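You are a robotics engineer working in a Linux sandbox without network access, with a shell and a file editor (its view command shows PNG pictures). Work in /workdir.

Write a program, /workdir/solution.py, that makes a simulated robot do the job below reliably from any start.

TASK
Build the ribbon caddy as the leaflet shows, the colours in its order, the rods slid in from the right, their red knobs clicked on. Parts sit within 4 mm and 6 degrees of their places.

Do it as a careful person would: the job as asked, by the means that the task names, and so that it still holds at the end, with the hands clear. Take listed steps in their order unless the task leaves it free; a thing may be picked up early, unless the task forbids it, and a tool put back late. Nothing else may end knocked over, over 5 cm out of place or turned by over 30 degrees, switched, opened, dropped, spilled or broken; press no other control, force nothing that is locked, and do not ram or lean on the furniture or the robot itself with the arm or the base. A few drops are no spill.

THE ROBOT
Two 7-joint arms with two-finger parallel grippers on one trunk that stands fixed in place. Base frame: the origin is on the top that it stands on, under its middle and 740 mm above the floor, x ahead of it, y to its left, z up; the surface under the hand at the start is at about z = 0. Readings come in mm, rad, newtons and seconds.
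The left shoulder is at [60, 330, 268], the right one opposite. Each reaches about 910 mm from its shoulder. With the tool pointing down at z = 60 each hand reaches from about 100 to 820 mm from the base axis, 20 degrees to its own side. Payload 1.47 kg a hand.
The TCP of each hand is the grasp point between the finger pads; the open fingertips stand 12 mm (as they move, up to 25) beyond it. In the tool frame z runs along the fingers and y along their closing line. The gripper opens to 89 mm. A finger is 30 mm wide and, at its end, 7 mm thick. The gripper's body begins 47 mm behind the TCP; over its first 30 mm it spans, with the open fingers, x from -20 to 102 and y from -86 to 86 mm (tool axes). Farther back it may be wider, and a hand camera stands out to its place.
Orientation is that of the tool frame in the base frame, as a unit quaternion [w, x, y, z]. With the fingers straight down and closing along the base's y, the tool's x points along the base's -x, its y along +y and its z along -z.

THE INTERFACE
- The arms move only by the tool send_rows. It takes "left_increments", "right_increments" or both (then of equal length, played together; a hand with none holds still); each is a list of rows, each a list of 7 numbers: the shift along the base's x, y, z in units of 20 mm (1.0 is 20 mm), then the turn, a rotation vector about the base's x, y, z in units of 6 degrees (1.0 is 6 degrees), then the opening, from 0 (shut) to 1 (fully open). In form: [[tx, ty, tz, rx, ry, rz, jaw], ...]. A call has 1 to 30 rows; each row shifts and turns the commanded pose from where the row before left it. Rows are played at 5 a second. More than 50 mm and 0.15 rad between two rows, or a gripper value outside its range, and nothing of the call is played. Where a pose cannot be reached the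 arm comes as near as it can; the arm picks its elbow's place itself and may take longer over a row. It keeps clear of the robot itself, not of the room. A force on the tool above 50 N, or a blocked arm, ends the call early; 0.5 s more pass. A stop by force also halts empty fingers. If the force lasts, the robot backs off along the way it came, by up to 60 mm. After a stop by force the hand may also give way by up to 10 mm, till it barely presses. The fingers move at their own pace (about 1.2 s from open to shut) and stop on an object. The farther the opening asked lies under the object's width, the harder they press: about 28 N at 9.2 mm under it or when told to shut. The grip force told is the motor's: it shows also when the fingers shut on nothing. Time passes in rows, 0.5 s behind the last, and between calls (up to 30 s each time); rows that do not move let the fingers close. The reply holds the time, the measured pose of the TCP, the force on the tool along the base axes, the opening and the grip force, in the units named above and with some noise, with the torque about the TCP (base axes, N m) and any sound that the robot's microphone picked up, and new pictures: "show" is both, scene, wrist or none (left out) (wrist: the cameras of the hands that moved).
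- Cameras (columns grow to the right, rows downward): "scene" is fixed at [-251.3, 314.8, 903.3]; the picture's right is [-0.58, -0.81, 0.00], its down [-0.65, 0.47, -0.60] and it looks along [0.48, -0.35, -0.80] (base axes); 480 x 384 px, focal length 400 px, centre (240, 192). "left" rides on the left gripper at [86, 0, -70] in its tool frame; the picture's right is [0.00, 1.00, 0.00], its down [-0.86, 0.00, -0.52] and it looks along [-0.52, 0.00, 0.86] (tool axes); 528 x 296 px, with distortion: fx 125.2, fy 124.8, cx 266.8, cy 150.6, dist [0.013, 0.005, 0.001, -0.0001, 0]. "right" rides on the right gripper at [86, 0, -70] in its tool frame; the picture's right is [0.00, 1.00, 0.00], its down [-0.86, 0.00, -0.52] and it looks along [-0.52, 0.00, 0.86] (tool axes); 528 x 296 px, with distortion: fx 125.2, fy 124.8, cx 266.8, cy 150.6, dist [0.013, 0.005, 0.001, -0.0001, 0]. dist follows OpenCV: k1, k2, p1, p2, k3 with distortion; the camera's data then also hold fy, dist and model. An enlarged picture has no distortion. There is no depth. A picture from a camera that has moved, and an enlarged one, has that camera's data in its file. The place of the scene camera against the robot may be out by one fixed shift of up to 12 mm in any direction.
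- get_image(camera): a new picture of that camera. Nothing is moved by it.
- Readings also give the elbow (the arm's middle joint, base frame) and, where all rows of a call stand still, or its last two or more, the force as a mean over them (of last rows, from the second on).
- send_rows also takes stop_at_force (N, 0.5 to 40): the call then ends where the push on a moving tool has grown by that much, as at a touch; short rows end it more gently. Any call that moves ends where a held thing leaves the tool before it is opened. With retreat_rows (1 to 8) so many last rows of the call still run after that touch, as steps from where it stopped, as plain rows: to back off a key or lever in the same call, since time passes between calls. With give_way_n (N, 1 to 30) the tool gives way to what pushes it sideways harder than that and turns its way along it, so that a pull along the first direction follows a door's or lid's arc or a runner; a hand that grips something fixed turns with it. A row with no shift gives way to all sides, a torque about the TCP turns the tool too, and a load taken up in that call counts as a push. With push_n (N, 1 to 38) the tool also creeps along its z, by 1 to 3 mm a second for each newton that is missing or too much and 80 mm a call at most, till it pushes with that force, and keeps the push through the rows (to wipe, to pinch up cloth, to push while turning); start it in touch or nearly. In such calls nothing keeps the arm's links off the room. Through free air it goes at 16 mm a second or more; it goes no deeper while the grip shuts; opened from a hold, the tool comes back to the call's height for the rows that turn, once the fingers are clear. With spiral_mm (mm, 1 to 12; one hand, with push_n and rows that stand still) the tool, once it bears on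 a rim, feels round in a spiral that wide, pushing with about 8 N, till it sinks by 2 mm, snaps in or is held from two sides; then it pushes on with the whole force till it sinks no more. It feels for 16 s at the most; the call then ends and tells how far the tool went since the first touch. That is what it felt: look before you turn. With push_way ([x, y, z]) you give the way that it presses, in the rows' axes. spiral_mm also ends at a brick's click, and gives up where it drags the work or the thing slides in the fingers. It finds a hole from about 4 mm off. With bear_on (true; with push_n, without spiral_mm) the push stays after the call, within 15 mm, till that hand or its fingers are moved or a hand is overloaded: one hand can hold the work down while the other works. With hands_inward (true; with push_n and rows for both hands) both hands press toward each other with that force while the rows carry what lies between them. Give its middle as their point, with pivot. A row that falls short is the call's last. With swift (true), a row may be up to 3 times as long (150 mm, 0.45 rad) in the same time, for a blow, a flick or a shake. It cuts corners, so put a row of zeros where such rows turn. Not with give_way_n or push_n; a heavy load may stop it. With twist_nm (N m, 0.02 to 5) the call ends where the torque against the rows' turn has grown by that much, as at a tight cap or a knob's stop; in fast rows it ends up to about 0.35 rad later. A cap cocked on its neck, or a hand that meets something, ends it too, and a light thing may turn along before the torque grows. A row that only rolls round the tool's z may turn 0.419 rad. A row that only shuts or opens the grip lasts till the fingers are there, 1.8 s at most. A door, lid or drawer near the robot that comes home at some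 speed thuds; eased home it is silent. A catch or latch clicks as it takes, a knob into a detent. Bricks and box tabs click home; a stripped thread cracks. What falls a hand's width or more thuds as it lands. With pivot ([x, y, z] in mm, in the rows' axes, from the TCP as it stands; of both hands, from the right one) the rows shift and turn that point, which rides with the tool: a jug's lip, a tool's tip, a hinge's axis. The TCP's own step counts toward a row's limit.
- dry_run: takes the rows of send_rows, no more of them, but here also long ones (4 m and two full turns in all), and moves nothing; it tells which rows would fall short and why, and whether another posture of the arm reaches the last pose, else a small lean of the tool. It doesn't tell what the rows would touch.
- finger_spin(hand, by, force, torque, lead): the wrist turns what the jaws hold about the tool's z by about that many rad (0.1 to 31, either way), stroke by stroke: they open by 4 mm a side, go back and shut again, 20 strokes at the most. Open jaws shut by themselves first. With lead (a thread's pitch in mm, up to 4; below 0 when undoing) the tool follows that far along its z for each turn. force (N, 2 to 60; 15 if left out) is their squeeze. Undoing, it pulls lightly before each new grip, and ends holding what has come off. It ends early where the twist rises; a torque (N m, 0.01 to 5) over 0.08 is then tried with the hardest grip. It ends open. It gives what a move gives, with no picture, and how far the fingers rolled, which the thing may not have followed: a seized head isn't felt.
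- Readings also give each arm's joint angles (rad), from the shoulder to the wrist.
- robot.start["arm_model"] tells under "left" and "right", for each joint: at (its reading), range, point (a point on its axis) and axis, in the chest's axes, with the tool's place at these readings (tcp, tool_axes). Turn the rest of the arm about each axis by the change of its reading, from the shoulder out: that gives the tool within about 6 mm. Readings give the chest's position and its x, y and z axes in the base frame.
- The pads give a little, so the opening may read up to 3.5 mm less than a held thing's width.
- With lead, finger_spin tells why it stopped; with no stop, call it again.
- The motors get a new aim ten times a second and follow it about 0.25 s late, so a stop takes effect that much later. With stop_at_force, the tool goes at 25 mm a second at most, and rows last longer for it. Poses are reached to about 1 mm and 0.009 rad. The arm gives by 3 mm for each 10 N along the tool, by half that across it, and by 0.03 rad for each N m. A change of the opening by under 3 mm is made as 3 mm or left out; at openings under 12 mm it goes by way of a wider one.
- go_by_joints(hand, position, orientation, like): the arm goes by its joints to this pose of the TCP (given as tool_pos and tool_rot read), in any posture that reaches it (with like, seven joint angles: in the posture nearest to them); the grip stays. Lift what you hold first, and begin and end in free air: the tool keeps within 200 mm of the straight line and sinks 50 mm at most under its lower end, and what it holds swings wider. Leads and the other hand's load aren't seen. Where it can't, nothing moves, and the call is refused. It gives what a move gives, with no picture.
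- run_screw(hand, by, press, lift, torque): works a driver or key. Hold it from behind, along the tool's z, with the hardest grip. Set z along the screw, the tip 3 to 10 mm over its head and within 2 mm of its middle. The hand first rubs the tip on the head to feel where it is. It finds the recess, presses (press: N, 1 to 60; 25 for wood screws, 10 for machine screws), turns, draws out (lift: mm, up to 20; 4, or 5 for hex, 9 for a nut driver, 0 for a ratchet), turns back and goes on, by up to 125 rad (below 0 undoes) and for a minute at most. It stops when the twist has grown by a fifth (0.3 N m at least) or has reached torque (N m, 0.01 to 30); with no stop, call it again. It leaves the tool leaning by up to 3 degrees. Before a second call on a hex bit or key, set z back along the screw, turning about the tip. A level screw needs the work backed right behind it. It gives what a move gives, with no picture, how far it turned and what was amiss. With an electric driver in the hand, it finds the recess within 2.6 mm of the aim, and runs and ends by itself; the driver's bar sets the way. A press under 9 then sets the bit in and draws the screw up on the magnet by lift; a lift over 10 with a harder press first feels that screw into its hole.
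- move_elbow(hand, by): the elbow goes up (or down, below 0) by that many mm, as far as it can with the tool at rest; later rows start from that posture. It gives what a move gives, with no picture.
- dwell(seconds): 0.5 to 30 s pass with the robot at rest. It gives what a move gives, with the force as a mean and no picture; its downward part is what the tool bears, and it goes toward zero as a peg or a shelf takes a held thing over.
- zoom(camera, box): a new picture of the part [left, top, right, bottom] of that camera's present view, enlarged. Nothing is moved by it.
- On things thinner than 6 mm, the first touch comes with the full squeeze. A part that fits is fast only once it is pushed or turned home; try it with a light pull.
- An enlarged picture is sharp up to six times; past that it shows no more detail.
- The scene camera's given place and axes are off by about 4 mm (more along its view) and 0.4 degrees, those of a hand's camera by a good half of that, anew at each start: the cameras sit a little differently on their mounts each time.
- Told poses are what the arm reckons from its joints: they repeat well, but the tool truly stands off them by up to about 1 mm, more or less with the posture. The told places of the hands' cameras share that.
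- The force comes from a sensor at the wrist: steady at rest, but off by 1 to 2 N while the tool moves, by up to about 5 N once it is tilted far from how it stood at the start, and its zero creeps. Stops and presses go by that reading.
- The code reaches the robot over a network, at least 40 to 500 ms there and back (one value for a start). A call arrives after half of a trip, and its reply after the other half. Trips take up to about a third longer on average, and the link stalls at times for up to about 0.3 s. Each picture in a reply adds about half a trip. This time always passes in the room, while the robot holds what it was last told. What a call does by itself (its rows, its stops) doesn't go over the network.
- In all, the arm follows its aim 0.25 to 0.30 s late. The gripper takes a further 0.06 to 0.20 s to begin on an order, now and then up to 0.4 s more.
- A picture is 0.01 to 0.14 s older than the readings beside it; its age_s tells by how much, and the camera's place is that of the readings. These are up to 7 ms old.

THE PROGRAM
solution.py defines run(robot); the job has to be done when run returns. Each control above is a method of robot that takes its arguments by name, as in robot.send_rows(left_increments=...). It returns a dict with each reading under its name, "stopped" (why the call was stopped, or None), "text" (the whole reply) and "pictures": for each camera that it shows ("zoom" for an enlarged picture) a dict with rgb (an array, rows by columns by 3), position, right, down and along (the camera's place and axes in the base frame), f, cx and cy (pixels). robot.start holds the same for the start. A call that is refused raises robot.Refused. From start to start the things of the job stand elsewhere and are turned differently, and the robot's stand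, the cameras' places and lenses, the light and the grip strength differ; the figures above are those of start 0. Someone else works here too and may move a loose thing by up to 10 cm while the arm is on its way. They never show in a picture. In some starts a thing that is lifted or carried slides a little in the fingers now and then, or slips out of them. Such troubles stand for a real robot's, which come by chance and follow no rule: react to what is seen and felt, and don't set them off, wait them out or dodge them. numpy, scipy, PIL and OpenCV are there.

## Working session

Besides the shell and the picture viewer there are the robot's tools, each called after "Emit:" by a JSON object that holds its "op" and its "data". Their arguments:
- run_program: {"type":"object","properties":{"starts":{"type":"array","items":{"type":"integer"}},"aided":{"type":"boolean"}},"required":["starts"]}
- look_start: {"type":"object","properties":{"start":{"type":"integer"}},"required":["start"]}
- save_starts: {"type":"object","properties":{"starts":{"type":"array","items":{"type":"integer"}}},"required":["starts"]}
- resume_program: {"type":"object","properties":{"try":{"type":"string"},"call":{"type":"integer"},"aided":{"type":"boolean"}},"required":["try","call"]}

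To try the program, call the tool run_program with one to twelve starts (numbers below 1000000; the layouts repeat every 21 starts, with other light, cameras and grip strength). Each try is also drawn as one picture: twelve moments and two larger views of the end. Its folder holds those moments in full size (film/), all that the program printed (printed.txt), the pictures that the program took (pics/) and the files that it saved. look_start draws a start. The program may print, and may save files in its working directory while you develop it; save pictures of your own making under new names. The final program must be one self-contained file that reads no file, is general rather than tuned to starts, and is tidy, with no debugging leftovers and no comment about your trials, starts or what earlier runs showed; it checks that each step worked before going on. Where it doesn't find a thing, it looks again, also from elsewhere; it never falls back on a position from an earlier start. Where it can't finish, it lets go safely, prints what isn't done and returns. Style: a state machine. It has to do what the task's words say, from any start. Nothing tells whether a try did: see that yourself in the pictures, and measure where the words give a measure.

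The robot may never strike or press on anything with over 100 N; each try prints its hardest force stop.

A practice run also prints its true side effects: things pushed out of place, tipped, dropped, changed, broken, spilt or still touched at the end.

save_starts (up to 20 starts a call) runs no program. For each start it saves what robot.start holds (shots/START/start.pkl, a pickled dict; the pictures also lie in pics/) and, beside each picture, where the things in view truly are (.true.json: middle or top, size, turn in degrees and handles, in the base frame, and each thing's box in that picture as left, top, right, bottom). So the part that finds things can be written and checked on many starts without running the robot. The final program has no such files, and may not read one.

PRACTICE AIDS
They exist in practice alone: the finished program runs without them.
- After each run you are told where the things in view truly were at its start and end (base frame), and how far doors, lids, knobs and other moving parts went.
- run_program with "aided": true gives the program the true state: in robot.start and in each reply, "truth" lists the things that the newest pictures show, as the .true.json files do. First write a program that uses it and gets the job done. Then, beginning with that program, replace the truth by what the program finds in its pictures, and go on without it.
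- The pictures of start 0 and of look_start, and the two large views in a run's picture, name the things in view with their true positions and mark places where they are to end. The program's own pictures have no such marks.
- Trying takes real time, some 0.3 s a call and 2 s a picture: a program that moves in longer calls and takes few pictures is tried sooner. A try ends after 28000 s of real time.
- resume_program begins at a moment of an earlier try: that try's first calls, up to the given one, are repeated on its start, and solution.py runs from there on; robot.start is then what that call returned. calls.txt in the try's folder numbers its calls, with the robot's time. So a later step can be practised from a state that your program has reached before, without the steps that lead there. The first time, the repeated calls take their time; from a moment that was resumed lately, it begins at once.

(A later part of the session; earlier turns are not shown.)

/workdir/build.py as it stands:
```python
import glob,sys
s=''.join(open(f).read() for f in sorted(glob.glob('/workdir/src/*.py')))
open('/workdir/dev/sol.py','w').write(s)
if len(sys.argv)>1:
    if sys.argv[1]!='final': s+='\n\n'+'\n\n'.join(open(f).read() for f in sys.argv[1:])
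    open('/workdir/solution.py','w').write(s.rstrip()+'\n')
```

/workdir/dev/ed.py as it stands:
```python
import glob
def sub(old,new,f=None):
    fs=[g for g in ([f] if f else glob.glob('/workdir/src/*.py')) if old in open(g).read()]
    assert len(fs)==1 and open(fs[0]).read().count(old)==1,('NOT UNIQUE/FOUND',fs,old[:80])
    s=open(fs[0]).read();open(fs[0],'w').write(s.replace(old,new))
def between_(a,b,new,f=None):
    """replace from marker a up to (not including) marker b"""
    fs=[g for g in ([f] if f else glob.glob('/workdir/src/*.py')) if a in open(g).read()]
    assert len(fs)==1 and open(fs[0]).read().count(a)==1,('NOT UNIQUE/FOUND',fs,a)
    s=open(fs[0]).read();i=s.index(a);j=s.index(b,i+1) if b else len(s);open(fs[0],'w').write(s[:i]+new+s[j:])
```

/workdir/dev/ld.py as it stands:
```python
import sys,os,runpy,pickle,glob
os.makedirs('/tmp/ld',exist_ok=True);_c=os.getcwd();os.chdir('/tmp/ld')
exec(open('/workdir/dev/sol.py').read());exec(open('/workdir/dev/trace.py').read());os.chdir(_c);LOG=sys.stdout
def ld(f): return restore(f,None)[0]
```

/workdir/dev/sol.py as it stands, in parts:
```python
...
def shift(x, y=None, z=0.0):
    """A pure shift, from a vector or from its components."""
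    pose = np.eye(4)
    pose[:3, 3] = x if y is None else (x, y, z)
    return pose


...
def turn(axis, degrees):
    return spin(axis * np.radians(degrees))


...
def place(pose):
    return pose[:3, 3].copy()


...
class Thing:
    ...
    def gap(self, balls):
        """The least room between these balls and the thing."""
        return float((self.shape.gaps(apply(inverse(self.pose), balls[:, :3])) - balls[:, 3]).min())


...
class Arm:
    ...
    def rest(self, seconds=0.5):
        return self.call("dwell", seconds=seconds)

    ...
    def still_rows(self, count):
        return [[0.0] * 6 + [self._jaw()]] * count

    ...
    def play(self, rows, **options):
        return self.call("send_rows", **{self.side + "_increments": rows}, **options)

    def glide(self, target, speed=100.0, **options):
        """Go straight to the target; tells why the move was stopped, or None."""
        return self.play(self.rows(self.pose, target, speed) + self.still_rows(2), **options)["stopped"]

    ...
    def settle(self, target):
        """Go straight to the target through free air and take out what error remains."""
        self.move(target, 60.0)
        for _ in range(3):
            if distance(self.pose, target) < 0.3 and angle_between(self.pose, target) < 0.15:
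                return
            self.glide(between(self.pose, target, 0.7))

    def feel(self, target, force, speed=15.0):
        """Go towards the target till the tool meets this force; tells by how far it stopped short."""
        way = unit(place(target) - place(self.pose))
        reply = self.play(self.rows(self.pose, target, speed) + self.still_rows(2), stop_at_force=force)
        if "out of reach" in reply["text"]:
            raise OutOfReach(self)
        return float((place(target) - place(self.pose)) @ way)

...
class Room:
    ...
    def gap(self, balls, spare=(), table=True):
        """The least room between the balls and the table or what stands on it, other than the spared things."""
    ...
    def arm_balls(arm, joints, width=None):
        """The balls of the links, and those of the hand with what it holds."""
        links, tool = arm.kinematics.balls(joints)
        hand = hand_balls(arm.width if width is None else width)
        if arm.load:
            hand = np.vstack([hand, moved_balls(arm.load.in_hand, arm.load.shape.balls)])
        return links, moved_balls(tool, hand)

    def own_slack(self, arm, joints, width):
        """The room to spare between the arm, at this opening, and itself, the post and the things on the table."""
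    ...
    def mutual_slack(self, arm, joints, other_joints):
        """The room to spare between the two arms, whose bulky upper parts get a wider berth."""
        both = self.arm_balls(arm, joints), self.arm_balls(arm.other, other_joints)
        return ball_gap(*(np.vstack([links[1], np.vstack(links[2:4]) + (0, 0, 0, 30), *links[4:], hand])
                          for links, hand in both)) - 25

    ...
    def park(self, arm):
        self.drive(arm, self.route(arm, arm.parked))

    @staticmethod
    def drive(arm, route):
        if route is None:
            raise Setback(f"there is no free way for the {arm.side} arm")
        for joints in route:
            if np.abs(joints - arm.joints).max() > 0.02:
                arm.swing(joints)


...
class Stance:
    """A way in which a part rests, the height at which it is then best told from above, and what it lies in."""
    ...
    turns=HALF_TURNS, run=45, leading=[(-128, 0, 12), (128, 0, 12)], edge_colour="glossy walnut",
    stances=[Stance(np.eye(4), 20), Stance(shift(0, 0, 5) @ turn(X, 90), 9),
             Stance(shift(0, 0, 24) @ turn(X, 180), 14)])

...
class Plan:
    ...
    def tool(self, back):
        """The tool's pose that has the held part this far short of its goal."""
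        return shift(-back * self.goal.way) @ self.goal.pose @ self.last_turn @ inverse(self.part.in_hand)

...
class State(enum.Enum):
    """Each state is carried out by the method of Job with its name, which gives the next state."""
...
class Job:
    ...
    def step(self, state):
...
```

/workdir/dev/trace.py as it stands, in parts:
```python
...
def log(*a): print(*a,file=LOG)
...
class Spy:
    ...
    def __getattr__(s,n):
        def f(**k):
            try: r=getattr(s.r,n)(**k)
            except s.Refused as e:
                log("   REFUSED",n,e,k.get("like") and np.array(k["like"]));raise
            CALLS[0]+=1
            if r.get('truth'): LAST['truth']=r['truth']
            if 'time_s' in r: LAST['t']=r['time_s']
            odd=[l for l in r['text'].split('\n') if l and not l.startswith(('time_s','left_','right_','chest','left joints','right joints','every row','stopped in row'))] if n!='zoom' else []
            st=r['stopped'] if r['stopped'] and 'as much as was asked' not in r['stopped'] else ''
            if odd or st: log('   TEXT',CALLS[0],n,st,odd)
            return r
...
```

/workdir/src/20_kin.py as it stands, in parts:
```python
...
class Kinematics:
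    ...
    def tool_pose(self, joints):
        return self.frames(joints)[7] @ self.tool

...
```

```bash
cd /workdir && sed -i "s/'every row','stopped in row'/'every row','stopped in row','head pan'/" dev/trace.py; grep -A80 "slotted bar slipped" runs/044_start65/log.txt | grep -v "head pan" | cut -c1-220 | head -30; ls runs/044_start65/s07*; ls runs/044_start65/pics | tail -3
```

```text
  !! GRASP the slotted bar slipped out of the fingers
[733 1277s] RECOVER
[733 1277s] SURVEY
[780 1333s] FIND_PARTS
   find slotted bar 14 0.97 [381. 463.  12.] s0 | 0.38 [-71. 455.  12.] s0
   find slotted bar 2 0.97 [381. 462.  12.] s2
   cpu 12
[786 1350s] CHOOSE
  PLAN slotted bar [502. 553.  12.] -> back bar [343. 172.  28.] left grip 0 slant 0/0 [-0.5   0.41  0.    2.11  0.    0.62 -2.02] [ 0.46 -0.17  0.    2.79 -0.    0.53 -1.12]
[786 1350s] APPROACH
   confirm slotted bar 0.99 fill 0.99 [ 0.47 -0.24 -0.    0.    0.    0.  ] d 149
   confirm slotted bar 1.00 fill 0.97 [-0.37 -0.16  0.01  0.    0.    0.05] d 150
[791 1361s] GRASP
   feel left 8 N short 0.2 off [ 0.44  0.32 -0.16  0.16  0.17  0.25] F [-0.2  1.2 -0.1] w 23.9
   confirm slotted bar 1.00 fill 0.88 [ 0.01  0.31 -0.01 -0.   -0.   -0.04] d 151
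[796 1370s] CARRY
[797 1372s] ALIGN
   confirm base 0.87 fill 0.69 [-1.59 -0.64  0.19 -0.   -0.    0.13] d 152
   feel left 6 N short -0.5 off [-0.71 -0.63  0.52 -0.06  0.23 -0.09] F [ 0.   0.7 -0.4] w 9.9
   measure base 0.89 [ 0.1   0.45  0.04  0.06 -0.07 -0.05] part 0.97 fill 0.60 [ 0.19 -0.14  0.52  0.05 -0.06 -0.05] rel [ 0.63 79.47 72.87] lean [-0.5  0.3] d [153, 154]
[805 1385s] LOWER
   feel left 5 N short 9.7 off [ 0.55  0.29 -9.74 -0.16  0.49 -0.41] F [-0.2  0.7 -0.6] w 9.9
   feel left 5 N short 4.4 off [ 0.66 -0.69 -4.4   0.08 -0.57 -0.  ] F [-0.3  0.9  0.4] w 9.9
runs/044_start65/s0721_CHOOSE.pkl
runs/044_start65/s0733_RECOVER.pkl
runs/044_start65/s0780_FIND_PARTS.pkl
runs/044_start65/s0786_CHOOSE.pkl
runs/044_start65/s0797_ALIGN.pkl
995_zoom.png
998_zoom.json
998_zoom.png
```

View /workdir/runs/044_start65/film.png

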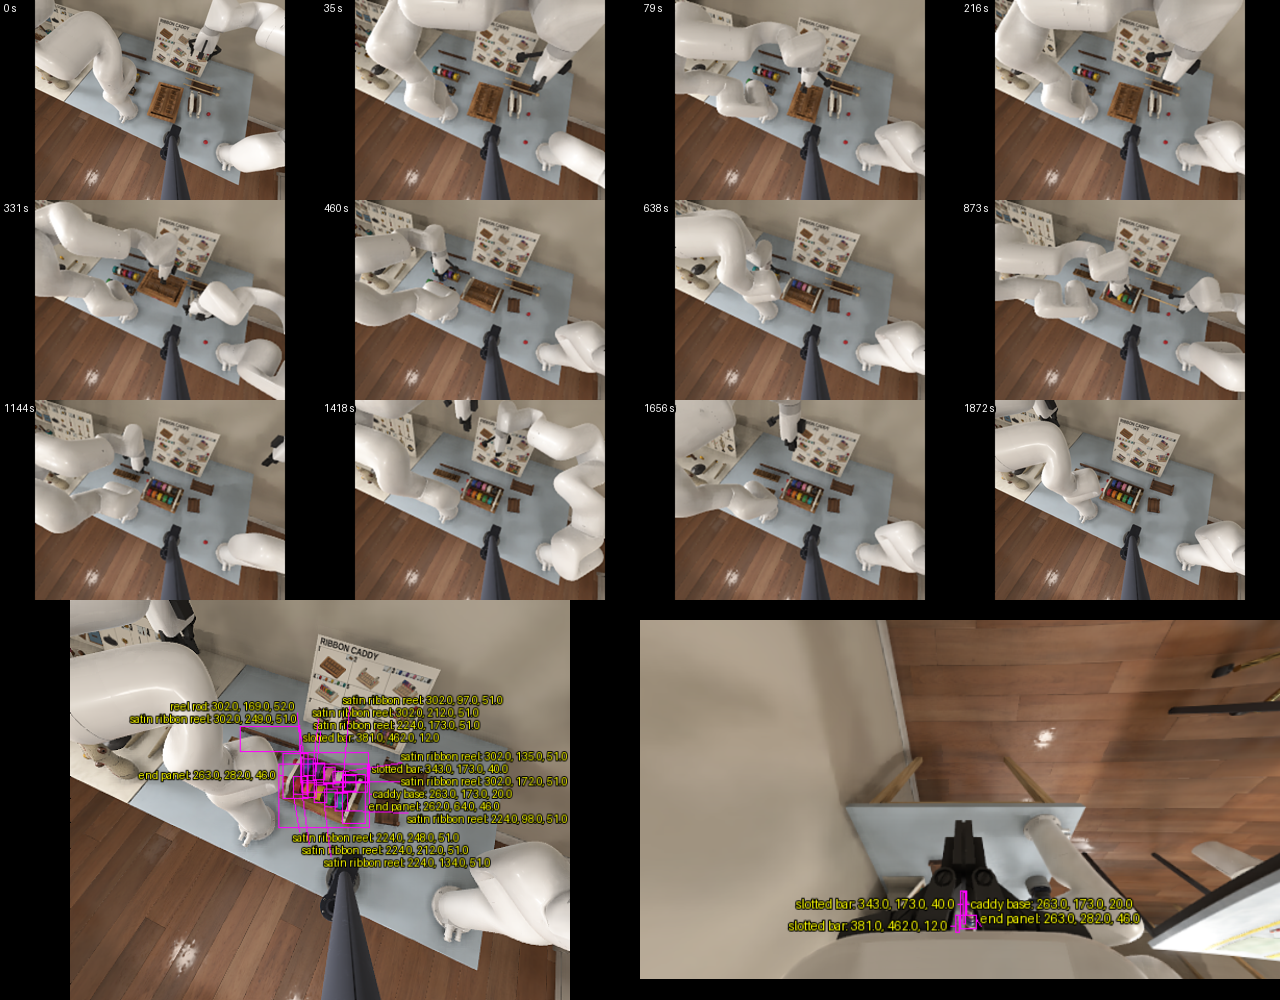

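```bash
cd /workdir && cat > /tmp/e6.py <<'EOF'
exec(open('/workdir/dev/ed.py').read())
sub('''    stances=[Stance(np.eye(4), 20), Stance(shift(0, 0, 5) @ turn(X, 90), 9),
             Stance(shift(0, 0, 24) @ turn(X, 180), 14)])''','''    stances=[Stance(np.eye(4), 20), Stance(shift(0, 0, 5) @ turn(X, 90), 9)])''')
EOF
python3 /tmp/e6.py; python3 build.py; cat src/20_kin.py; cat > /tmp/t3.py <<'EOF'
exec(open('/workdir/dev/ld.py').read())
for f in ('044_start68/s0795_CHOOSE.pkl','044_start68/s0801_CHOOSE.pkl',*[g[14:] for g in glob.glob('/workdir/runs/044_start75/s*RECOVER.pkl')]):
    job=ld('/workdir/runs/'+f);r=job.room;L=r.left
    print(f,L.joints,place(L.pose),L.width,'R',r.right.joints,place(r.right.pose),'park',L.parked)
    for s in np.linspace(0,1,11):
        j=L.joints+(L.parked-L.joints)*s
        print('  ',place(L.kinematics.tool_pose(j)).round(),round(r.gap(r.arm_balls(L,j)[1])-14),round(r.own_slack(L,j,L.width)),round(r.mutual_slack(L,j,r.right.joints)))
EOF
python3 /tmp/t3.py
```

```text
# ---------------------------------------------------------------------------
# The shape and the kinematics of an arm
# ---------------------------------------------------------------------------

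FULL_OPENING = 88.9
CAMERA_BALL = np.array([(94.0, 0, -85, 25)])


def fingertip(width):
    """How far the fingertips stand beyond the TCP at this opening."""
    return float(np.interp(width, [0, 15, 29, 45, 59, 75, 89], [24.2, 24.8, 24.6, 23.3, 21.0, 17.0, 11.7]))


def ball_row(start, end, radius, count):
    """Balls (x, y, z, radius) evenly along a line."""
    return np.c_[np.linspace(start, end, count), np.full(count, float(radius))]


@functools.cache
def finger_balls(width):
    """The two pads and the ribs behind them as balls in the tool frame."""
    tip, rows = fingertip(width), []
    for side in (-1, 1):
        pad, rib = side * (width / 2 + 3.3), side * (width / 2 + 6.5)
        rows += [ball_row((x, pad, tip - 3.3), (x, pad, tip - 38), 3.3, 6) for x in (-12, -4, 4, 12)]
        rows += [ball_row((x, rib, tip - 14), (x, rib, tip - 44), 6.5, 5) for x in (-3, 3)]
    return np.vstack(rows)


@functools.cache
def body_balls(width):
    """The rest of the gripper, with its camera, as balls in the tool frame."""
    tip = fingertip(width)
    rows = [ball_row((3, -30, -71), (3, 30, -71), 27, 3), ball_row((0, -18, -108), (0, 18, -108), 36, 2),
            ball_row((0, 0, -150), (0, 0, -258), 44, 4), CAMERA_BALL, [(60, 0, -110, 14), (-42, 0, -102, 27)]]
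    rows += [ball_row((0, side * (width / 2 + 15.5), tip - 50), (0, side * (44 + 0.37 * width), tip - 72), 11, 3)
             for side in (-1, 1)]
    return np.vstack(rows)


@functools.cache
def hand_balls(width):
    """The whole gripper, with one ball for each finger."""
    tip = fingertip(width)
    return np.vstack([body_balls(width), [(0, side * (width / 2 + 4), tip - 18, 22) for side in (-1, 1)]])


def moved_balls(pose, balls):
    return np.c_[apply(pose, balls[:, :3]), balls[:, 3]]


def ball_gap(first, second):
    """The least room between two sets of balls."""
    apart = np.linalg.norm(first[:, None, :3] - second[None, :, :3], axis=2)
    return float((apart - first[:, None, 3] - second[None, :, 3]).min())


# The right arm's links with all joints at zero, from its shoulder: {joints before it: balls}. The left is its mirror.
LINK_BALLS = {
    0: np.vstack([ball_row((0, 0, -240), (0, 0, 0), 50, 8), [(0, 0, -285, 70), (-70, 0, -235, 28)]]),
    1: ball_row((0, 35, 0), (0, 70, 0), 52, 2),
    2: np.vstack([ball_row((0, 80, 45), (0, 60, 115), 52, 3), ball_row((0, 15, 130), (0, 0, 200), 52, 3)]),
    3: np.vstack([ball_row((10, 0, 235), (52, 0, 293), 50, 3), ball_row((52, -35, 293), (52, -68, 293), 48, 2)]),
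    4: np.vstack([ball_row((35, -75, 325), (-15, -40, 390), 48, 3), ball_row((-25, -10, 410), (-25, 0, 480), 45, 3)]),
    5: np.vstack([ball_row((-25, -15, 520), (-25, -65, 635), 42, 4), [(-25, 0, 635, 44)]]),
    6: np.array([(-63.0, 0, 635, 46)]),
}
# The robot does not let a gripper into this space round the column of an arm.
GUARD_BALLS = np.vstack([ball_row((17, 0, -213), (9, 0, -186), 72, 3), ball_row((4, 0, -240), (4, 0, -40), 70, 9)])
POST_BALLS = np.vstack([ball_row((0, 0, 20), (0, 0, 60), 48, 2), ball_row((50, 0, 92), (-75, 0, 92), 30, 5),
                        ball_row((-8, 0, 120), (-140, 0, 800), 26, 24)])


class Kinematics:
    """Where an arm's links are at given joint angles, and which angles reach a pose."""

    WRIST_SEEDS = ((0.0, 1.2), (1.3, 1.0), (-1.3, 1.0), (0.0, -0.7))

    def __init__(self, model, chest):
        self.zero = np.array(model["at"])
        self.limits = np.array(model["range"])
        self.points = np.array(model["point"]) + chest
        self.axes = unit(model["axis"])
        self.shoulder = self.points[0]
        self.tool = shift(np.array(model["tcp"]) + chest)
        self.tool[:3, :3] = Rotation.from_matrix(np.array(model["tool_axes"]).T).as_matrix()
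        upright = self.frames(np.zeros(7))
        mirror = np.array([1, np.sign(self.axes[0, 2]), 1, 1])
        self.links = {joint: moved_balls(inverse(upright[joint]) @ shift(self.shoulder), balls * mirror)
                      for joint, balls in LINK_BALLS.items()}

    def frames(self, joints):
        """How each link has moved from the model's posture, from the foot to the hand."""
        frames = [np.eye(4)]
        for point, axis, angle in zip(self.points, self.axes, joints - self.zero):
            step = spin(axis * angle)
            step[:3, 3] = point - step[:3, :3] @ point
            frames.append(frames[-1] @ step)
        return frames

    def tool_pose(self, joints):
        return self.frames(joints)[7] @ self.tool

    def balls(self, joints):
        """The balls of each link, and the tool's pose."""
        frames = self.frames(joints)
        return [moved_balls(frames[joint], balls) for joint, balls in self.links.items()], frames[7] @ self.tool

    def postures(self, pose, swivel=0.0):
        """Joint angles that reach the pose well within their limits, with the third joint at swivel."""
        wrist = apply(pose, (0, 0, -247)) - self.shoulder
        if np.linalg.norm(wrist) > 720:
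            return
        found = []
        for roll, pitch in self.WRIST_SEEDS:
            joints = np.array([np.radians(heading(wrist)) * self.axes[0, 2], 0, swivel, 2.0, roll, pitch, 0])
            frames = self.frames(joints)
            across, wanted = (frames[7] @ self.tool)[:3, 1], pose[:3, 1]
            joints[6] = np.arctan2(np.cross(across, wanted) @ frames[6][:3, :3] @ self.axes[6], across @ wanted)
            joints = self._converge(joints, pose)
            if joints is None:
                continue
            joints[::2] = wrap(joints[::2], 2 * np.pi)
            if self.is_easy(joints) and all(np.abs(joints - other).max() > 0.1 for other in found):
                found.append(joints)
                yield joints

    def follow(self, joints, pose):
        """The joint angles after a short straight move from these to the pose, or None."""
        after = self._converge(joints, pose)
        return after if after is not None and self.is_easy(after) and np.abs(after - joints).max() < 1.3 else None

    def is_easy(self, joints):
        """Whether no joint is near a limit and the elbow is not stretched."""
        return np.minimum(joints - self.limits[:, 0], self.limits[:, 1] - joints).min() > 0.08 and joints[3] > 0.65

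    def _converge(self, joints, pose):
        for _ in range(30):
            frames = np.array(self.frames(joints))
            tool = frames[7] @ self.tool
            error = np.r_[(place(pose) - place(tool)) / 300, rotvec_between(tool, pose)]
            if np.abs(error).max() < 5e-4:
                return joints
            axes = np.einsum("nij,nj->ni", frames[:7, :3, :3], self.axes)
            points = np.einsum("nij,nj->ni", frames[:7, :3, :3], self.points) + frames[:7, :3, 3]
            jacobian = np.c_[np.cross(axes, place(tool) - points) / 300, axes].T
            jacobian[:, 2] = 0
            step = jacobian.T @ np.linalg.solve(jacobian @ jacobian.T + 1e-4 * np.eye(6), error)
            joints = joints + step * min(1.0, 0.5 / np.abs(step).max())
        return None


044_start68/s0795_CHOOSE.pkl [ 1.03 -0.34  0.07  2.63  0.02  0.85 -0.5 ] [214.4  30.4 146.2] 14.8 R [ 0.84  0.08  0.04  2.06 -0.01  1.   -1.21] [369.4  39.8 189.4] park [-0.79 -0.27  0.    1.95 -0.    1.47  0.79]
   [214.  30. 146.] 30 91 9
   [274.  55. 166.] 45 122 -31
   [330.  92. 186.] 65 123 -62
   [377. 142. 207.] 90 123 -37
   [414. 202. 228.] 109 123 22
   [438. 269. 250.] 95 123 92
   [448. 341. 272.] 101 123 166
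   [443. 415. 294.] 128 122 156
   [423. 486. 316.] 140 121 144
   [388. 552. 338.] 102 120 135
   [340. 610. 360.] 77 118 128
044_start68/s0801_CHOOSE.pkl [ 1.03 -0.34  0.07  2.63  0.02  0.85 -0.5 ] [214.4  30.4 146.2] 14.8 R [ 0.84  0.08  0.04  2.06 -0.01  1.   -1.21] [369.4  39.8 189.4] park [-0.79 -0.27  0.    1.95 -0.    1.47  0.79]
   [214.  30. 146.] 30 91 9
   [274.  55. 166.] 45 122 -31
   [330.  92. 186.] 65 123 -62
   [377. 142. 207.] 90 123 -37
   [414. 202. 228.] 109 123 22
   [438. 269. 250.] 95 123 92
   [448. 341. 272.] 101 123 166
   [443. 415. 294.] 128 122 156
   [423. 486. 316.] 140 121 144
   [388. 552. 338.] 102 120 135
   [340. 610. 360.] 77 118 128
044_start75/s0740_RECOVER.pkl [ 1.11 -0.15  0.07  2.47  0.02  0.82 -0.4 ] [205.3 -30.4 141.7] 14.8 R [ 0.78 -0.07  0.03  2.24 -0.    0.98 -1.29] [360.9 -18.9 189.3] park [-0.79 -0.27  0.    1.95  0.    1.47  0.79]
   [206. -30. 142.] 26 82 3
   [277.  -1. 162.] 43 122 -40
   [342.  44. 183.] 62 123 -69
   [396. 102. 204.] 91 123 -9
   [437. 171. 226.] 104 123 63
   [462. 247. 248.] 89 123 141
   [470. 328. 270.] 109 122 192
   [461. 408. 293.] 125 122 180
   [436. 484. 315.] 72 121 170
   [394. 553. 338.] 24 119 163
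   [340. 610. 360.] 17 118 159
044_start75/s0737_RECOVER.pkl [ 1.11 -0.15  0.07  2.47  0.02  0.82 -0.4 ] [205.3 -30.4 141.7] 14.8 R [ 0.78 -0.07  0.03  2.24 -0.    0.98 -1.29] [360.9 -18.9 189.3] park [-0.79 -0.27  0.    1.95  0.    1.47  0.79]
   [206. -30. 142.] 26 82 3
   [277.  -1. 162.] 43 122 -40
   [342.  44. 183.] 62 123 -69
   [396. 102. 204.] 91 123 -9
   [437. 171. 226.] 104 123 63
   [462. 247. 248.] 89 123 141
   [470. 328. 270.] 109 122 192
   [461. 408. 293.] 125 122 180
   [436. 484. 315.] 72 121 170
   [394. 553. 338.] 24 119 163
   [340. 610. 360.] 17 118 159
```

```bash
cd /workdir && cat > /tmp/e7.py <<'EOF'
exec(open('/workdir/dev/ed.py').read())
sub('''        self.drive(arm, self.route(arm, arm.parked))
''','''        """Take the arm out of the way; the other one goes first if it hems this one in."""
        route = self.route(arm, arm.parked)
        if route is None:
            self.drive(arm.other, self.route(arm.other, arm.other.parked))
        self.drive(arm, route or self.route(arm, arm.parked))
''')
EOF
python3 /tmp/e7.py; cat > dev/x20.py <<'EOF'
def hook(job,robot):
    job.step(State.ALIGN)
    plan=job.plan;a=plan.arm
    def st(n,t): log(n,'off',place(a.pose)-place(t),'j',a.joints,'F',a.force)
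    top,low=plan.tool(45),plan.tool(18)
    for k in range(2):
        a.settle(top);st('top',top)
        a.feel(low,5,12);st('feel',low)
        a.rest(1);st('rest',low)
        a.play(a.still_rows(5));st('still',low)
        a.play(a.still_rows(5));st('still',low)
        a.settle(top);st('top',top)
        a.glide(low,12);st('glide',low)
        a.play(a.still_rows(5));st('still',low)
    a.settle(top);st('top',top)
    for b in np.linspace(45,18,7)[1:]:
        a.feel(plan.tool(b),5,12);st('step',plan.tool(b))
    raise SystemExit
EOF
echo "dict(resume='044_start68/s0663_ALIGN.pkl')" > dev/cfg.txt; python3 build.py dev/trace.py dev/x20.py
```

```text
(no output)
```

Emit:
{"op": "resume_program", "data": {"try": "044_start68", "call": 663, "aided": true}}

```text
start 68: the program ran to its end; ended at 1357 s after 46 calls; force stops 0; side effects: rc guide0 is still touched; picture: runs/045_start68/film.png
truly, at the start (base frame, mm): caddy base middle [251.0, 76.0, 20.0], turned 109.0 degrees; end panel middle [215.0, -158.0, 40.0], turned 10.0 degrees; slotted bar middle [441.0, 339.0, 12.0], turned -91.0 degrees; end panel middle [223.0, -205.0, 40.0], turned 10.0 degrees; slotted bar middle [470.0, 360.0, 12.0], turned -90.0 degrees; satin ribbon reel middle [341.0, 406.0, 31.0], turned -175.0 degrees; satin ribbon reel middle [207.0, 363.0, 31.0], turned -174.0 degrees; satin ribbon reel middle [349.0, 318.0, 31.0], turned -175.0 degrees; satin ribbon reel middle [198.0, 450.0, 31.0], turned -174.0 degrees; satin ribbon reel middle [333.0, 493.0, 31.0], turned -175.0 degrees; satin ribbon reel middle [211.0, 319.0, 31.0], turned -174.0 degrees; satin ribbon reel middle [345.0, 362.0, 31.0], turned -175.0 degrees; satin ribbon reel middle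 [202.0, 406.0, 31.0], turned -174.0 degrees; satin ribbon reel middle [337.0, 449.0, 31.0], turned -175.0 degrees; satin ribbon reel middle [216.0, 275.0, 31.0], turned -174.0 degrees; reel rod middle [464.0, -187.0, 17.0], turned -167.0 degrees
truly, at the end (base frame, mm): caddy base middle [294.0, 49.0, 20.0], turned -90.0 degrees; end panel middle [295.0, 158.0, 46.0], turned 0.0 degrees; slotted bar middle [374.0, 49.0, 58.0], turned -91.0 degrees; end panel middle [293.0, -60.0, 46.0], turned 180.0 degrees; slotted bar middle [471.0, 360.0, 12.0], turned -90.0 degrees; satin ribbon reel middle [256.0, 125.0, 51.0], turned 0.0 degrees; satin ribbon reel middle [256.0, 89.0, 51.0], turned 180.0 degrees; satin ribbon reel middle [255.0, 51.0, 51.0], turned 180.0 degrees; satin ribbon reel middle [255.0, 11.0, 51.0], turned 0.0 degrees; satin ribbon reel middle [255.0, -27.0, 51.0], turned 0.0 degrees; satin ribbon reel middle [334.0, 125.0, 51.0], turned 0.0 degrees; satin ribbon reel middle [334.0, 88.0, 51.0], turned 0.0 degrees; satin ribbon reel middle [333.0, 50.0, 51.0], turned 0.0 degrees; satin ribbon reel middle [333.0, 10.0, 51.0], turned 180.0 degrees; satin ribbon reel middle [333.0, -28.0, 51.0], turned 0.0 degrees; reel rod middle [333.0, 46.0, 52.0], turned 180.0 degrees
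```

```bash
cd /workdir; cat runs/045_start68/log.txt | cut -c1-200
```

```text
   confirm base 0.85 fill 0.71 [-0.5  -1.63  0.   -0.    0.    0.09] d 1
   feel left 6 N short 0.5 off [-0.66  0.18 -0.32 -0.04 -0.12 -0.04] F [0.7 0.3 0.5] w 10.1
   measure base 0.91 [-0.14  1.49  0.22 -0.14 -0.14 -0.13] part 0.93 fill 0.60 [-0.13  0.09  0.86  0.03  0.   -0.05] rel [-1.36 79.33 75.44] lean [-0.  -0.3] d [2, 3]
top off [ 0.25  0.24 -0.37] j [ 0.81  0.19  0.04  2.13 -0.2   1.02 -0.61] F [0.8 0.4 0.4]
   feel left 5 N short 0.8 off [ 0.11  0.45 -0.89  0.16  0.02  0.  ] F [ 0.8 -0.4  0.5] w 10.1
feel off [-0.45 -0.32  0.83] j [ 0.81  0.24  0.04  2.16 -0.22  0.95 -0.58] F [ 0.8 -0.4  0.5]
rest off [-0.55 -0.22  0.83] j [ 0.81  0.24  0.04  2.16 -0.22  0.95 -0.58] F [1.  0.1 0.3]
still off [-0.55 -0.22  0.83] j [ 0.81  0.24  0.04  2.16 -0.22  0.95 -0.58] F [0.8 0.  0.7]
still off [-0.55 -0.22  0.83] j [ 0.81  0.24  0.04  2.16 -0.22  0.95 -0.58] F [0.7 0.1 0.6]
top off [ 0.05  0.04 -0.07] j [ 0.81  0.19  0.04  2.14 -0.21  1.01 -0.6 ] F [0.8 0.  0.4]
glide off [0.65 0.28 0.83] j [ 0.81  0.24  0.04  2.15 -0.22  0.96 -0.58] F [0.8 0.  0.4]
still off [0.65 0.18 0.83] j [ 0.81  0.24  0.04  2.15 -0.22  0.96 -0.58] F [0.8 0.2 0.6]
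top off [ 0.25 -0.06  0.03] j [ 0.8   0.19  0.05  2.13 -0.21  1.02 -0.6 ] F [0.7 0.2 0.3]
   feel left 5 N short -0.2 off [-0.13  0.25  0.21  0.4   0.26 -0.03] F [0.6 0.3 0.7] w 10.1
feel off [-0.25  0.18 -0.17] j [ 0.8   0.24  0.05  2.16 -0.23  0.94 -0.58] F [0.6 0.3 0.7]
rest off [-0.25  0.18 -0.17] j [ 0.8   0.24  0.05  2.16 -0.23  0.94 -0.58] F [0.8 0.1 0.6]
still off [-0.25  0.18 -0.17] j [ 0.8   0.24  0.05  2.16 -0.23  0.94 -0.58] F [0.9 0.  0.4]
still off [-0.25  0.18 -0.17] j [ 0.8   0.24  0.05  2.16 -0.23  0.94 -0.58] F [0.8 0.  0.7]
top off [0.15 0.14 0.13] j [ 0.8   0.19  0.05  2.14 -0.21  1.01 -0.59] F [ 0.7 -0.1  0.8]
glide off [ 0.55  0.28 -0.77] j [ 0.79  0.25  0.05  2.15 -0.22  0.95 -0.58] F [0.8 0.1 0.7]
still off [ 0.65  0.28 -0.67] j [ 0.79  0.25  0.05  2.15 -0.22  0.95 -0.58] F [0.5 0.3 0.9]
top off [0.35 0.34 0.03] j [ 0.79  0.19  0.06  2.13 -0.21  1.02 -0.6 ] F [0.6 0.1 0.5]
   feel left 5 N short -0.3 off [ 0.88  0.54 -0.05  0.24  0.26 -0.01] F [0.7 0.1 0.8] w 10.1
step off [-0.55 -0.86 -0.17] j [ 0.79  0.2   0.06  2.15 -0.22  0.99 -0.59] F [0.7 0.1 0.8]
   feel left 5 N short -0.2 off [-0.04 -0.75  0.08  0.16 -0.14  0.  ] F [ 1.  -0.1  0.9] w 10.1
step off [ 0.75  0.05 -0.07] j [ 0.79  0.21  0.06  2.14 -0.22  0.99 -0.59] F [ 1.  -0.1  0.9]
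   feel left 5 N short -0.1 off [-0.13 -0.05  0.1   0.25 -0.23  0.07] F [0.4 0.2 0.5] w 10.1
step off [ 0.05  0.16 -0.07] j [ 0.79  0.21  0.06  2.15 -0.22  0.98 -0.58] F [0.4 0.2 0.5]
   feel left 5 N short 0.2 off [ 0.18  0.55 -0.29 -0.29  0.43 -0.35] F [0.5 0.1 1.1] w 10.1
step off [-0.55 -0.24  0.23] j [ 0.79  0.22  0.06  2.15 -0.21  0.97 -0.59] F [0.5 0.1 1.1]
   feel left 5 N short 0.0 off [-0.39 -0.55 -0.03 -0.32  0.02  0.06] F [ 0.8 -0.2  0.7] w 10.1
step off [0.55 0.37 0.13] j [ 0.79  0.23  0.06  2.15 -0.22  0.96 -0.59] F [ 0.8 -0.2  0.7]
   feel left 5 N short 0.1 off [-0.39  0.55 -0.04  0.16 -0.14  0.  ] F [ 0.6 -0.1  0.8] w 10.1
step off [-0.55  0.38  0.13] j [ 0.79  0.24  0.06  2.16 -0.23  0.95 -0.57] F [ 0.6 -0.1  0.8]
```

```bash
cd /workdir; for s in 74 64 69 77 63 75; do echo "== $s"; awk '/PLAN slotted bar/{p=1} /INSPECT/{p=0} p' runs/044_start$s/log.txt | grep "PLAN\|measure\|feel left 5\|feel right 5\|first touch\|!!\|slide search" | sed 's/stopped in row.*one//; s/ lean.*//; s/ \[[^[]*\] \[[^[]*\]$//' | cut -c1-170; done
```

```text
== 74
  PLAN slotted bar [423. 388.  12.] -> back bar [305.  10.  28.] left grip 21 slant 0/0
   slide search cpu 4 [-0.16  0.34  0.9  -0.    0.1  -0.22]
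   measure base 0.86 [ 1.18 -0.2   0.15 -0.11 -0.05 -0.15] part 0.78 fill 0.77 [ 0.03  0.16 -0.06  0.01 -0.1  -0.09] rel [ 0.02 81.44 73.69]
   feel left 5 N short 5.0 off [-0.38 -0.28 -5.01 -0.08 -0.08 -0.  ] F [ 0.6 -0.8  0.8] w 9.9
   measure base 0.90 [-0.88  0.   -0.08  0.06  0.09 -0.  ] part 0.71 fill 0.67 [-1.48 -0.21 -0.22  0.39  0.16  0.24] rel [-0.65 79.82 27.77]
  PLAN slotted bar [480. 371.  12.] -> front bar [145.  10.  28.] left grip 10 slant 30/30
   measure base 0.80 [ 0.01  0.47  0.12 -0.08 -0.03  0.13] part 0.86 fill 0.62 [ 0.04 -0.02 -0.34 -0.05 -0.02 -0.02] rel [ -0.08 -79.68  70.49]
   feel left 5 N short 14.9 off [  8.47   0.88 -12.27   0.     0.     0.  ] F [-1.5 -1.3  1.5] w 9.9
   feel left 5 N short 14.5 off [  7.73  -0.11 -12.26  -0.07   0.18   0.23] F [-1.9 -1.3  1.7] w 9.9
   TEXT 743 send_rows  ['the left tool went since the first touch: [-3.4, 2.0, -5.9]']
   feel left 5 N short 8.4 off [ 4.68 -0.14 -6.93  0.05  0.15 -0.16] F [-0.7 -0.1  2.1] w 9.9
  !! LOWER the slotted bar stopped 4 mm short
   feel left 5 N short 12.7 off [  6.43  -0.66 -10.9    0.11   0.24  -0.12] F [-0.3 -0.8  1.1] w 9.9
  PLAN slotted bar [421. 200.  12.] -> front bar [145.  11.  28.] left grip 4 slant 15/15
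   measure base 0.87 [ 0.09 -0.01  0.1   0.   -0.02  0.15] part 0.89 fill 0.65 [-0.12  0.01  0.05 -0.05 -0.02  0.03] rel [ -0.57 -79.65  74.11]
   feel left 5 N short 12.4 off [  3.66   0.02 -11.83   0.     0.     0.  ] F [ 0.  -0.2  0.2] w 9.9
   feel left 5 N short 11.2 off [  2.88   0.63 -10.8    0.08   0.24   0.01] F [-0.1  0.4  1.2] w 9.9
   feel left 5 N short 10.9 off [  2.73  -0.28 -10.52  -0.01   0.17   0.08] F [-0.4  0.2  1.1] w 9.9
   TEXT 780 send_rows  ['the left tool went since the first touch: [-1.4, 0.2, -2.8]']
   feel left 5 N short 7.8 off [ 2.06 -0.07 -7.56  0.16 -0.    0.02] F [-0.6  0.   0.7] w 9.9
  !! LOWER the slotted bar stopped 4 mm short
   measure base 0.86 [ 0.12 -0.04 -0.09  0.01 -0.    0.08] part 0.84 fill 0.65 [-0.05 -0.01 -0.08 -0.04  0.02 -0.01] rel [ -0.35 -79.8   70.06]
   feel left 5 N short 11.1 off [  3.14  -0.16 -10.67   0.     0.     0.  ] F [ 0.1 -0.3 -0.2] w 9.9
   feel left 5 N short 7.1 off [ 2.08  0.56 -6.82  0.    0.    0.  ] F [-0.5 -0.1  0.2] w 9.9
   feel left 5 N short 7.5 off [ 1.99 -0.34 -7.25  0.    0.    0.  ] F [0.2 0.  0.1] w 9.9
   TEXT 797 send_rows  ['the left tool went since the first touch: [-2.6, -2.0, -3.7]']
   measure base 0.80 [-0.31 -0.29 -0.03  0.   -0.03  0.06] part 0.79 fill 0.70 [-0.04 -0.83 -0.1   0.21 -0.07  0.23] rel [  0.19 -80.54  27.94]
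== 64
  PLAN slotted bar [465. 261.  12.] -> back bar [396.  18.  28.] left grip 0 slant 0/0
   measure base 0.87 [ 0.03 -0.6  -0.04 -0.07 -0.12 -0.09] part 0.95 fill 0.80 [ 0.2  -0.03 -0.62 -0.1  -0.04  0.03] rel [-1.62 81.26 74.01]
   feel left 5 N short 20.9 off [ -0.23   1.61 -20.92   0.     0.     0.  ] F [0.5 1.  0.6] w 10.1
   feel left 5 N short 19.8 off [  0.54   0.   -19.82  -0.24  -0.24  -0.24] F [0.9 0.8 1.3] w 10.1
   feel left 5 N short 17.9 off [  0.05   1.17 -17.93  -0.08  -0.24  -0.16] F [1.9 1.3 2.1] w 10.1
   feel left 5 N short 14.2 off [  0.36   0.95 -14.23   0.16   0.    -0.08] F [0.  0.1 0.1] w 10.1
   feel left 5 N short 13.1 off [ -0.35   1.11 -13.14   0.     0.     0.  ] F [-0.1  0.5  0.7] w 10.1
   feel left 5 N short 13.1 off [  0.25  -0.09 -13.14   0.     0.     0.  ] F [0.4 0.  1. ] w 10.1
   TEXT 762 send_rows  ['the left tool went since the first touch: [-1.2, 3.6, -3.1]']
   feel left 5 N short 8.8 off [-0.52  0.28 -8.74 -0.01  0.   -0.32] F [-0.5 -1.1  1. ] w 10.1
  !! LOWER the slotted bar stopped 5 mm short
   feel left 5 N short 13.6 off [ -0.51   0.09 -13.59  -0.06  -0.45   0.54] F [-0.3  0.5  2.1] w 10.1
  PLAN slotted bar [450. 107.  12.] -> back bar [395.  18.  28.] left grip 21 slant 0/0
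   measure base 0.91 [ 1.24 -1.67 -0.11 -0.01  0.06 -0.11] part 0.98 fill 0.81 [ 1.04 -0.24 -0.84  0.08  0.12  0.17] rel [-2.3  79.16 74.05]
   feel left 5 N short 19.4 off [  0.06  -0.97 -19.36   0.16   0.32  -0.08] F [0.9 1.1 1.4] w 10.1
   feel left 5 N short 17.4 off [ -0.22  -0.82 -17.45  -0.49  -0.16  -0.08] F [1.3 1.1 1.7] w 10.1
   feel left 5 N short 16.3 off [ -0.17  -0.38 -16.31   0.     0.     0.  ] F [1.8 0.9 2.3] w 10.1
   feel left 5 N short 15.0 off [  0.14   0.21 -15.     0.     0.     0.  ] F [2.1 1.  2.3] w 10.1
   feel left 5 N short 15.0 off [ -0.06   0.41 -15.     0.24   0.08   0.08] F [2.8 0.7 2.8] w 10.1
   TEXT 797 send_rows  ['the left tool went since the first touch: [0.4, 1.0, -5.0]']
   feel left 5 N short 9.2 off [-0.36  0.22 -9.23  0.    0.    0.  ] F [-0.2  0.5  1.1] w 10.1
  !! LOWER the slotted bar stopped 5 mm short
   feel left 5 N short 12.8 off [  0.65  -0.36 -12.77   0.24  -0.58   0.05] F [-0.1  0.6  1.2] w 10.1
  PLAN slotted bar [450. 109.  12.] -> back bar [395.  17.  28.] left grip 21 slant 0/0
   measure base 0.93 [ 0.81 -1.    0.23 -0.03  0.06  0.06] part 0.99 fill 0.80 [-0.71 -0.03 -0.8  -0.06  0.02  0.01] rel [-0.48 79.72 73.73]
   feel left 5 N short 19.0 off [ -0.13   0.55 -19.01  -0.08  -0.08  -0.16] F [0.8 0.8 0.9] w 10.1
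   feel left 5 N short 4.4 off [-0.35 -0.82 -4.42 -0.08  0.24  0.49] F [0.  0.9 1.5] w 10.1
   measure base 0.95 [-0.06  0.06 -0.81  0.05 -0.09  0.1 ] part 0.76 fill 0.69 [-0.39  0.18 -0.23 -0.03 -0.18  0.02] rel [-0.15 80.15 28.51]
  PLAN slotted bar [386. 344.  12.] -> front bar [235.  19.  28.] left grip 21 slant 0/0
   slide search cpu 4 [-1.28 -0.47 -0.08  0.   -0.11 -0.08]
   measure base 0.90 [ 1.03 -0.17 -0.05 -0.02  0.02 -0.02] part 0.76 fill 0.55 [ 0.57 -0.17 -0.09 -0.05 -0.09  0.07] rel [ -2.05 -80.26  73.02]
   feel left 5 N short 11.3 off [  0.3   -0.36 -11.32   0.     0.     0.  ] F [0.2 0.6 0.8] w 10.1
   feel left 5 N short 10.9 off [  0.01  -0.06 -10.92   0.     0.     0.  ] F [-0.2  0.2  0.7] w 10.1
   TEXT 864 send_rows  ['the left tool went since the first touch: [-0.7, 1.7, 0.0]']
   measure base 0.85 [ 0.83  0.13 -0.24  0.03 -0.02 -0.03] part 0.84 fill 0.73 [-0.71 -0.02 -0.69  0.31  0.02  0.16] rel [ -1.48 -80.14  27.58]
== 69
  PLAN slotted bar [373. -11.  12.] -> back bar [302. -43.  29.] right grip 0 slant 0/0
   slide search cpu 3 [ 1.02  0.11  2.69  0.04  0.33 -0.13]
   measure base 0.95 [ 0.02 -1.2  -0.42 -0.08 -0.09 -0.02] part 0.88 fill 0.60 [-0.05  0.05 -1.32  0.01 -0.16 -0.12] rel [ 1.79 81.19 74.76]
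   feel right 5 N short 20.1 off [  0.41  -0.28 -20.08   0.     0.     0.  ] F [ 1.6 -0.8  1.2] w 9.9
   feel right 5 N short 19.8 off [  0.45   0.12 -19.78   0.     0.     0.  ] F [ 2.  -0.7  1.9] w 9.9
   TEXT 794 send_rows  ['the right tool went since the first touch: [1.4, 0.2, -5.2]']
   feel right 5 N short 12.8 off [  0.31  -0.25 -12.83   0.     0.     0.  ] F [ 1.2 -0.5  1.5] w 9.9
  !! LOWER the slotted bar stopped 9 mm short
   feel right 5 N short 13.6 off [ -0.25   0.66 -13.55   0.13  -0.1    0.24] F [ 0.7 -0.3  2.2] w 9.9
  PLAN slotted bar [420. 111.  12.] -> back bar [301. -43.  29.] left grip 21 slant 0/0
   slide search cpu 3 [-0.72 -0.16  2.26 -0.   -0.07  0.41]
   measure base 0.92 [ 0.89 -1.   -0.58  0.01  0.04 -0.06] part 0.87 fill 0.55 [ 0.51 -0.08 -1.2   0.01  0.04  0.06] rel [-0.63 79.87 73.75]
   feel left 5 N short 5.2 off [ 1.31 -0.58 -5.19  0.    0.    0.  ] F [-0.2  0.5 -0.1] w 9.9
   measure base 0.96 [-0.19  0.03 -0.26 -0.04 -0.07  0.03] part 0.83 fill 0.70 [-0.51  0.37  0.42  0.19 -0.12  0.1 ] rel [-0.24 80.32 28.73]
  PLAN slotted bar [280. 441.  12.] -> front bar [143. -67.  29.] left grip 1 slant 0/0
   slide search cpu 4 [ 0.84  0.12  0.72 -0.02 -0.24  0.15]
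   measure base 0.88 [-0.21 -0.37 -0.12 -0.01  0.12 -0.1 ] part 0.76 fill 0.67 [-0.23 -0.03 -0.04 -0.02  0.03 -0.04] rel [  0.59 -80.27  73.7 ]
   feel left 5 N short 4.4 off [-0.16  0.33 -4.36 -0.01  0.16 -0.  ] F [-0.2  0.6  0.2] w 9.9
   measure base 0.89 [ 0.2  -0.09 -0.42 -0.   -0.12 -0.01] part 0.81 fill 0.66 [ 0.43 -0.22 -0.08 -0.37 -0.19 -0.16] rel [  0.31 -80.13  28.33]
== 77
  PLAN slotted bar [498. 333.  12.] -> back bar [426. -23.  28.] left grip 21 slant 0/0
   slide search cpu 4 [ 2.09 -0.23  0.42  0.03  0.54  0.7 ]
   measure base 0.94 [ 0.28  2.24  0.16 -0.25 -0.04  0.03] part 0.89 fill 0.53 [ 0.78  0.12  1.17  0.02 -0.06 -0.07] rel [ 3.02 78.79 74.79]
   feel left 5 N short 20.3 off [  0.04  -0.85 -20.34   0.13  -0.39  -0.16] F [ 1.7 -0.1  0.9] w 9.9
   feel left 5 N short 19.8 off [  0.51  -0.02 -19.84   0.     0.     0.  ] F [ 2.4 -0.1  1.7] w 9.9
   TEXT 689 send_rows  ['the left tool went since the first touch: [6.6, -1.5, -7.0]']
   feel left 5 N short 12.1 off [  0.48   0.03 -12.11  -0.02   0.16   0.07] F [0.7 0.1 1.3] w 9.9
  !! LOWER the slotted bar stopped 8 mm short
   feel left 5 N short 13.3 off [  0.39  -0.67 -13.31   0.22   0.66   0.21] F [0.9 0.1 2.1] w 9.9
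  PLAN slotted bar [452. 231.  12.] -> back bar [427. -23.  28.] left grip 0 slant 0/0
   slide search cpu 4 [ 2.71 -0.54  0.43  0.06  0.66  0.73]
   measure base 0.90 [-0.13  1.35  0.21 -0.    0.    0.03] part 0.91 fill 0.57 [ 0.33  0.03  1.22  0.02 -0.01 -0.01] rel [ 3.16 79.24 74.37]
   feel left 5 N short 21.1 off [  0.57  -0.53 -21.07   0.04  -0.32  -0.16] F [1.7 0.1 1.6] w 9.9
   feel left 5 N short 20.5 off [  0.06  -0.23 -20.45  -0.16  -0.02  -0.09] F [ 1.7 -0.4  1.1] w 9.9
   TEXT 721 send_rows  ['the left tool went since the first touch: [-1.6, -2.0, -15.5]']
   measure base 0.99 [-0.21 -0.09 -0.04  0.03  0.06  0.05] part 0.74 fill 0.66 [-0.82 -0.42 -0.05 -0.18  0.19 -0.15] rel [-0.57 79.69 27.95]
  PLAN slotted bar [397. 349.  12.] -> front bar [271. -65.  28.] left grip 21 slant 0/0
   slide search cpu 4 [-0.66  0.84 -1.05 -0.15  0.17  0.33]
   measure base 0.92 [ 0.34  1.52  0.37  0.01 -0.09  0.02] part 0.92 fill 0.59 [ 0.08  0.42  1.06 -0.05 -0.18 -0.21] rel [ -0.6  -80.05  73.04]
   feel left 5 N short 4.2 off [ 0.   -0.   -4.19  0.    0.    0.  ] F [0.6 0.  1.6] w 9.9
   measure base 0.90 [-0.04  0.02 -0.05 -0.01  0.05  0.07] part 0.83 fill 0.72 [ 0.16  0.35 -0.17 -0.21  0.03 -0.07] rel [  0.08 -79.67  27.87]
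== 63
  PLAN slotted bar [455. -25.  12.] -> back bar [ 394. -139.   28.] right grip 21 slant 0/0
   measure base 0.92 [ 0.48  0.92 -0.15 -0.06 -0.1  -0.04] part 0.99 fill 0.80 [-0.35 -0.2   0.2   0.02 -0.07  0.06] rel [ 0.88 79.2  73.19]
   feel right 5 N short 4.6 off [ 0.31  0.4  -4.65 -0.08 -0.24  0.16] F [0.2 0.7 1.3] w 10.1
   measure base 0.89 [-0.09  0.03 -0.2  -0.    0.06 -0.02] part 0.75 fill 0.65 [-0.24  0.36 -0.   -0.09 -0.14  0.14] rel [-0.21 80.34 28.2 ]
  PLAN slotted bar [420. 160.  12.] -> front bar [ 233. -139.   28.] left grip 21 slant 0/0
   slide search cpu 3 [-0.4   0.16 -0.01  0.02  0.23 -0.41]
   measure base 0.91 [ 0.08 -0.75  0.07  0.    0.01  0.07] part 0.90 fill 0.51 [ 0.02 -0.21  0.41 -0.01 -0.1   0.13] rel [ -0.1  -81.23  72.71]
   feel left 5 N short 4.3 off [ 1.14 -0.42 -4.32  0.   -0.32 -0.08] F [-0.3  0.3  0.7] w 10.1
   measure base 0.88 [ 0.84 -0.19  0.6  -0.01 -0.02  0.21] part 0.90 fill 0.76 [ 0.82 -0.39 -1.33  0.16 -0.2  -0.22] rel [ -0.3  -80.2   26.06]
== 75
  PLAN slotted bar [426. 254.  12.] -> back bar [365. -10.  28.] left grip 21 slant 0/0
   measure base 0.90 [-0.24  0.44 -0.13 -0.14 -0.09 -0.06] part 0.97 fill 0.72 [-0.17  0.2   0.22  0.07 -0.03 -0.08] rel [ 1.6  80.32 73.86]
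   feel left 5 N short 4.6 off [-0.11 -0.63 -4.58  0.    0.    0.  ] F [0.7 0.2 1.5] w 10.1
   measure base 0.88 [ 0.04  0.23 -0.19 -0.02  0.01 -0.04] part 0.80 fill 0.70 [ 0.41 -0.07 -0.42 -0.19 -0.19  0.06] rel [ 0.31 79.69 27.79]
  PLAN slotted bar [485. 255.  12.] -> front bar [206. -10.  28.] left grip 21 slant 0/0
   slide search cpu 4 [-0.28  0.08  0.93 -0.11 -0.09  0.03]
   measure base 0.95 [ 0.16 -0.01 -0.13  0.02  0.03  0.09] part 0.75 fill 0.50 [ 0.21 -0.   -0.51 -0.07  0.05  0.01] rel [ -0.89 -79.48  74.14]
   feel left 5 N short 22.0 off [ -0.13   0.73 -21.98   0.     0.16   0.16] F [ 0.9 -0.1  0.5] w 10.1
   feel left 5 N short 4.1 off [-0.3  -0.29 -4.13  0.    0.16  0.  ] F [0.4 0.4 1.4] w 10.1
  !! REVIEW there is no free way for the left arm
  !! REVIEW there is no free way for the left arm
  PLAN slotted bar [205. -10.  40.] -> front bar [205. -10.  28.] left grip 23 slant 0/0
   slide search cpu 3 [ 0.54  0.29  0.33 -0.11 -0.12  0.21]
   measure base 0.90 [-0.12 -0.37 -0.11 -0.02  0.02  0.12] part 0.88 fill 0.45 [ 0.02 -0.06  0.08 -0.06 -0.02  0.05] rel [  0.27 -79.5   73.  ]
   feel left 5 N short 4.7 off [-0.44 -0.61 -4.65  0.08  0.08 -0.08] F [0.2 0.1 1.6] w 10.1
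   measure base 0.89 [-0.08  0.03 -0.23  0.02 -0.02 -0.03] part 0.89 fill 0.76 [-0.77  0.24 -0.58  0.43 -0.08  0.05] rel [ -0.64 -79.79  27.69]
```

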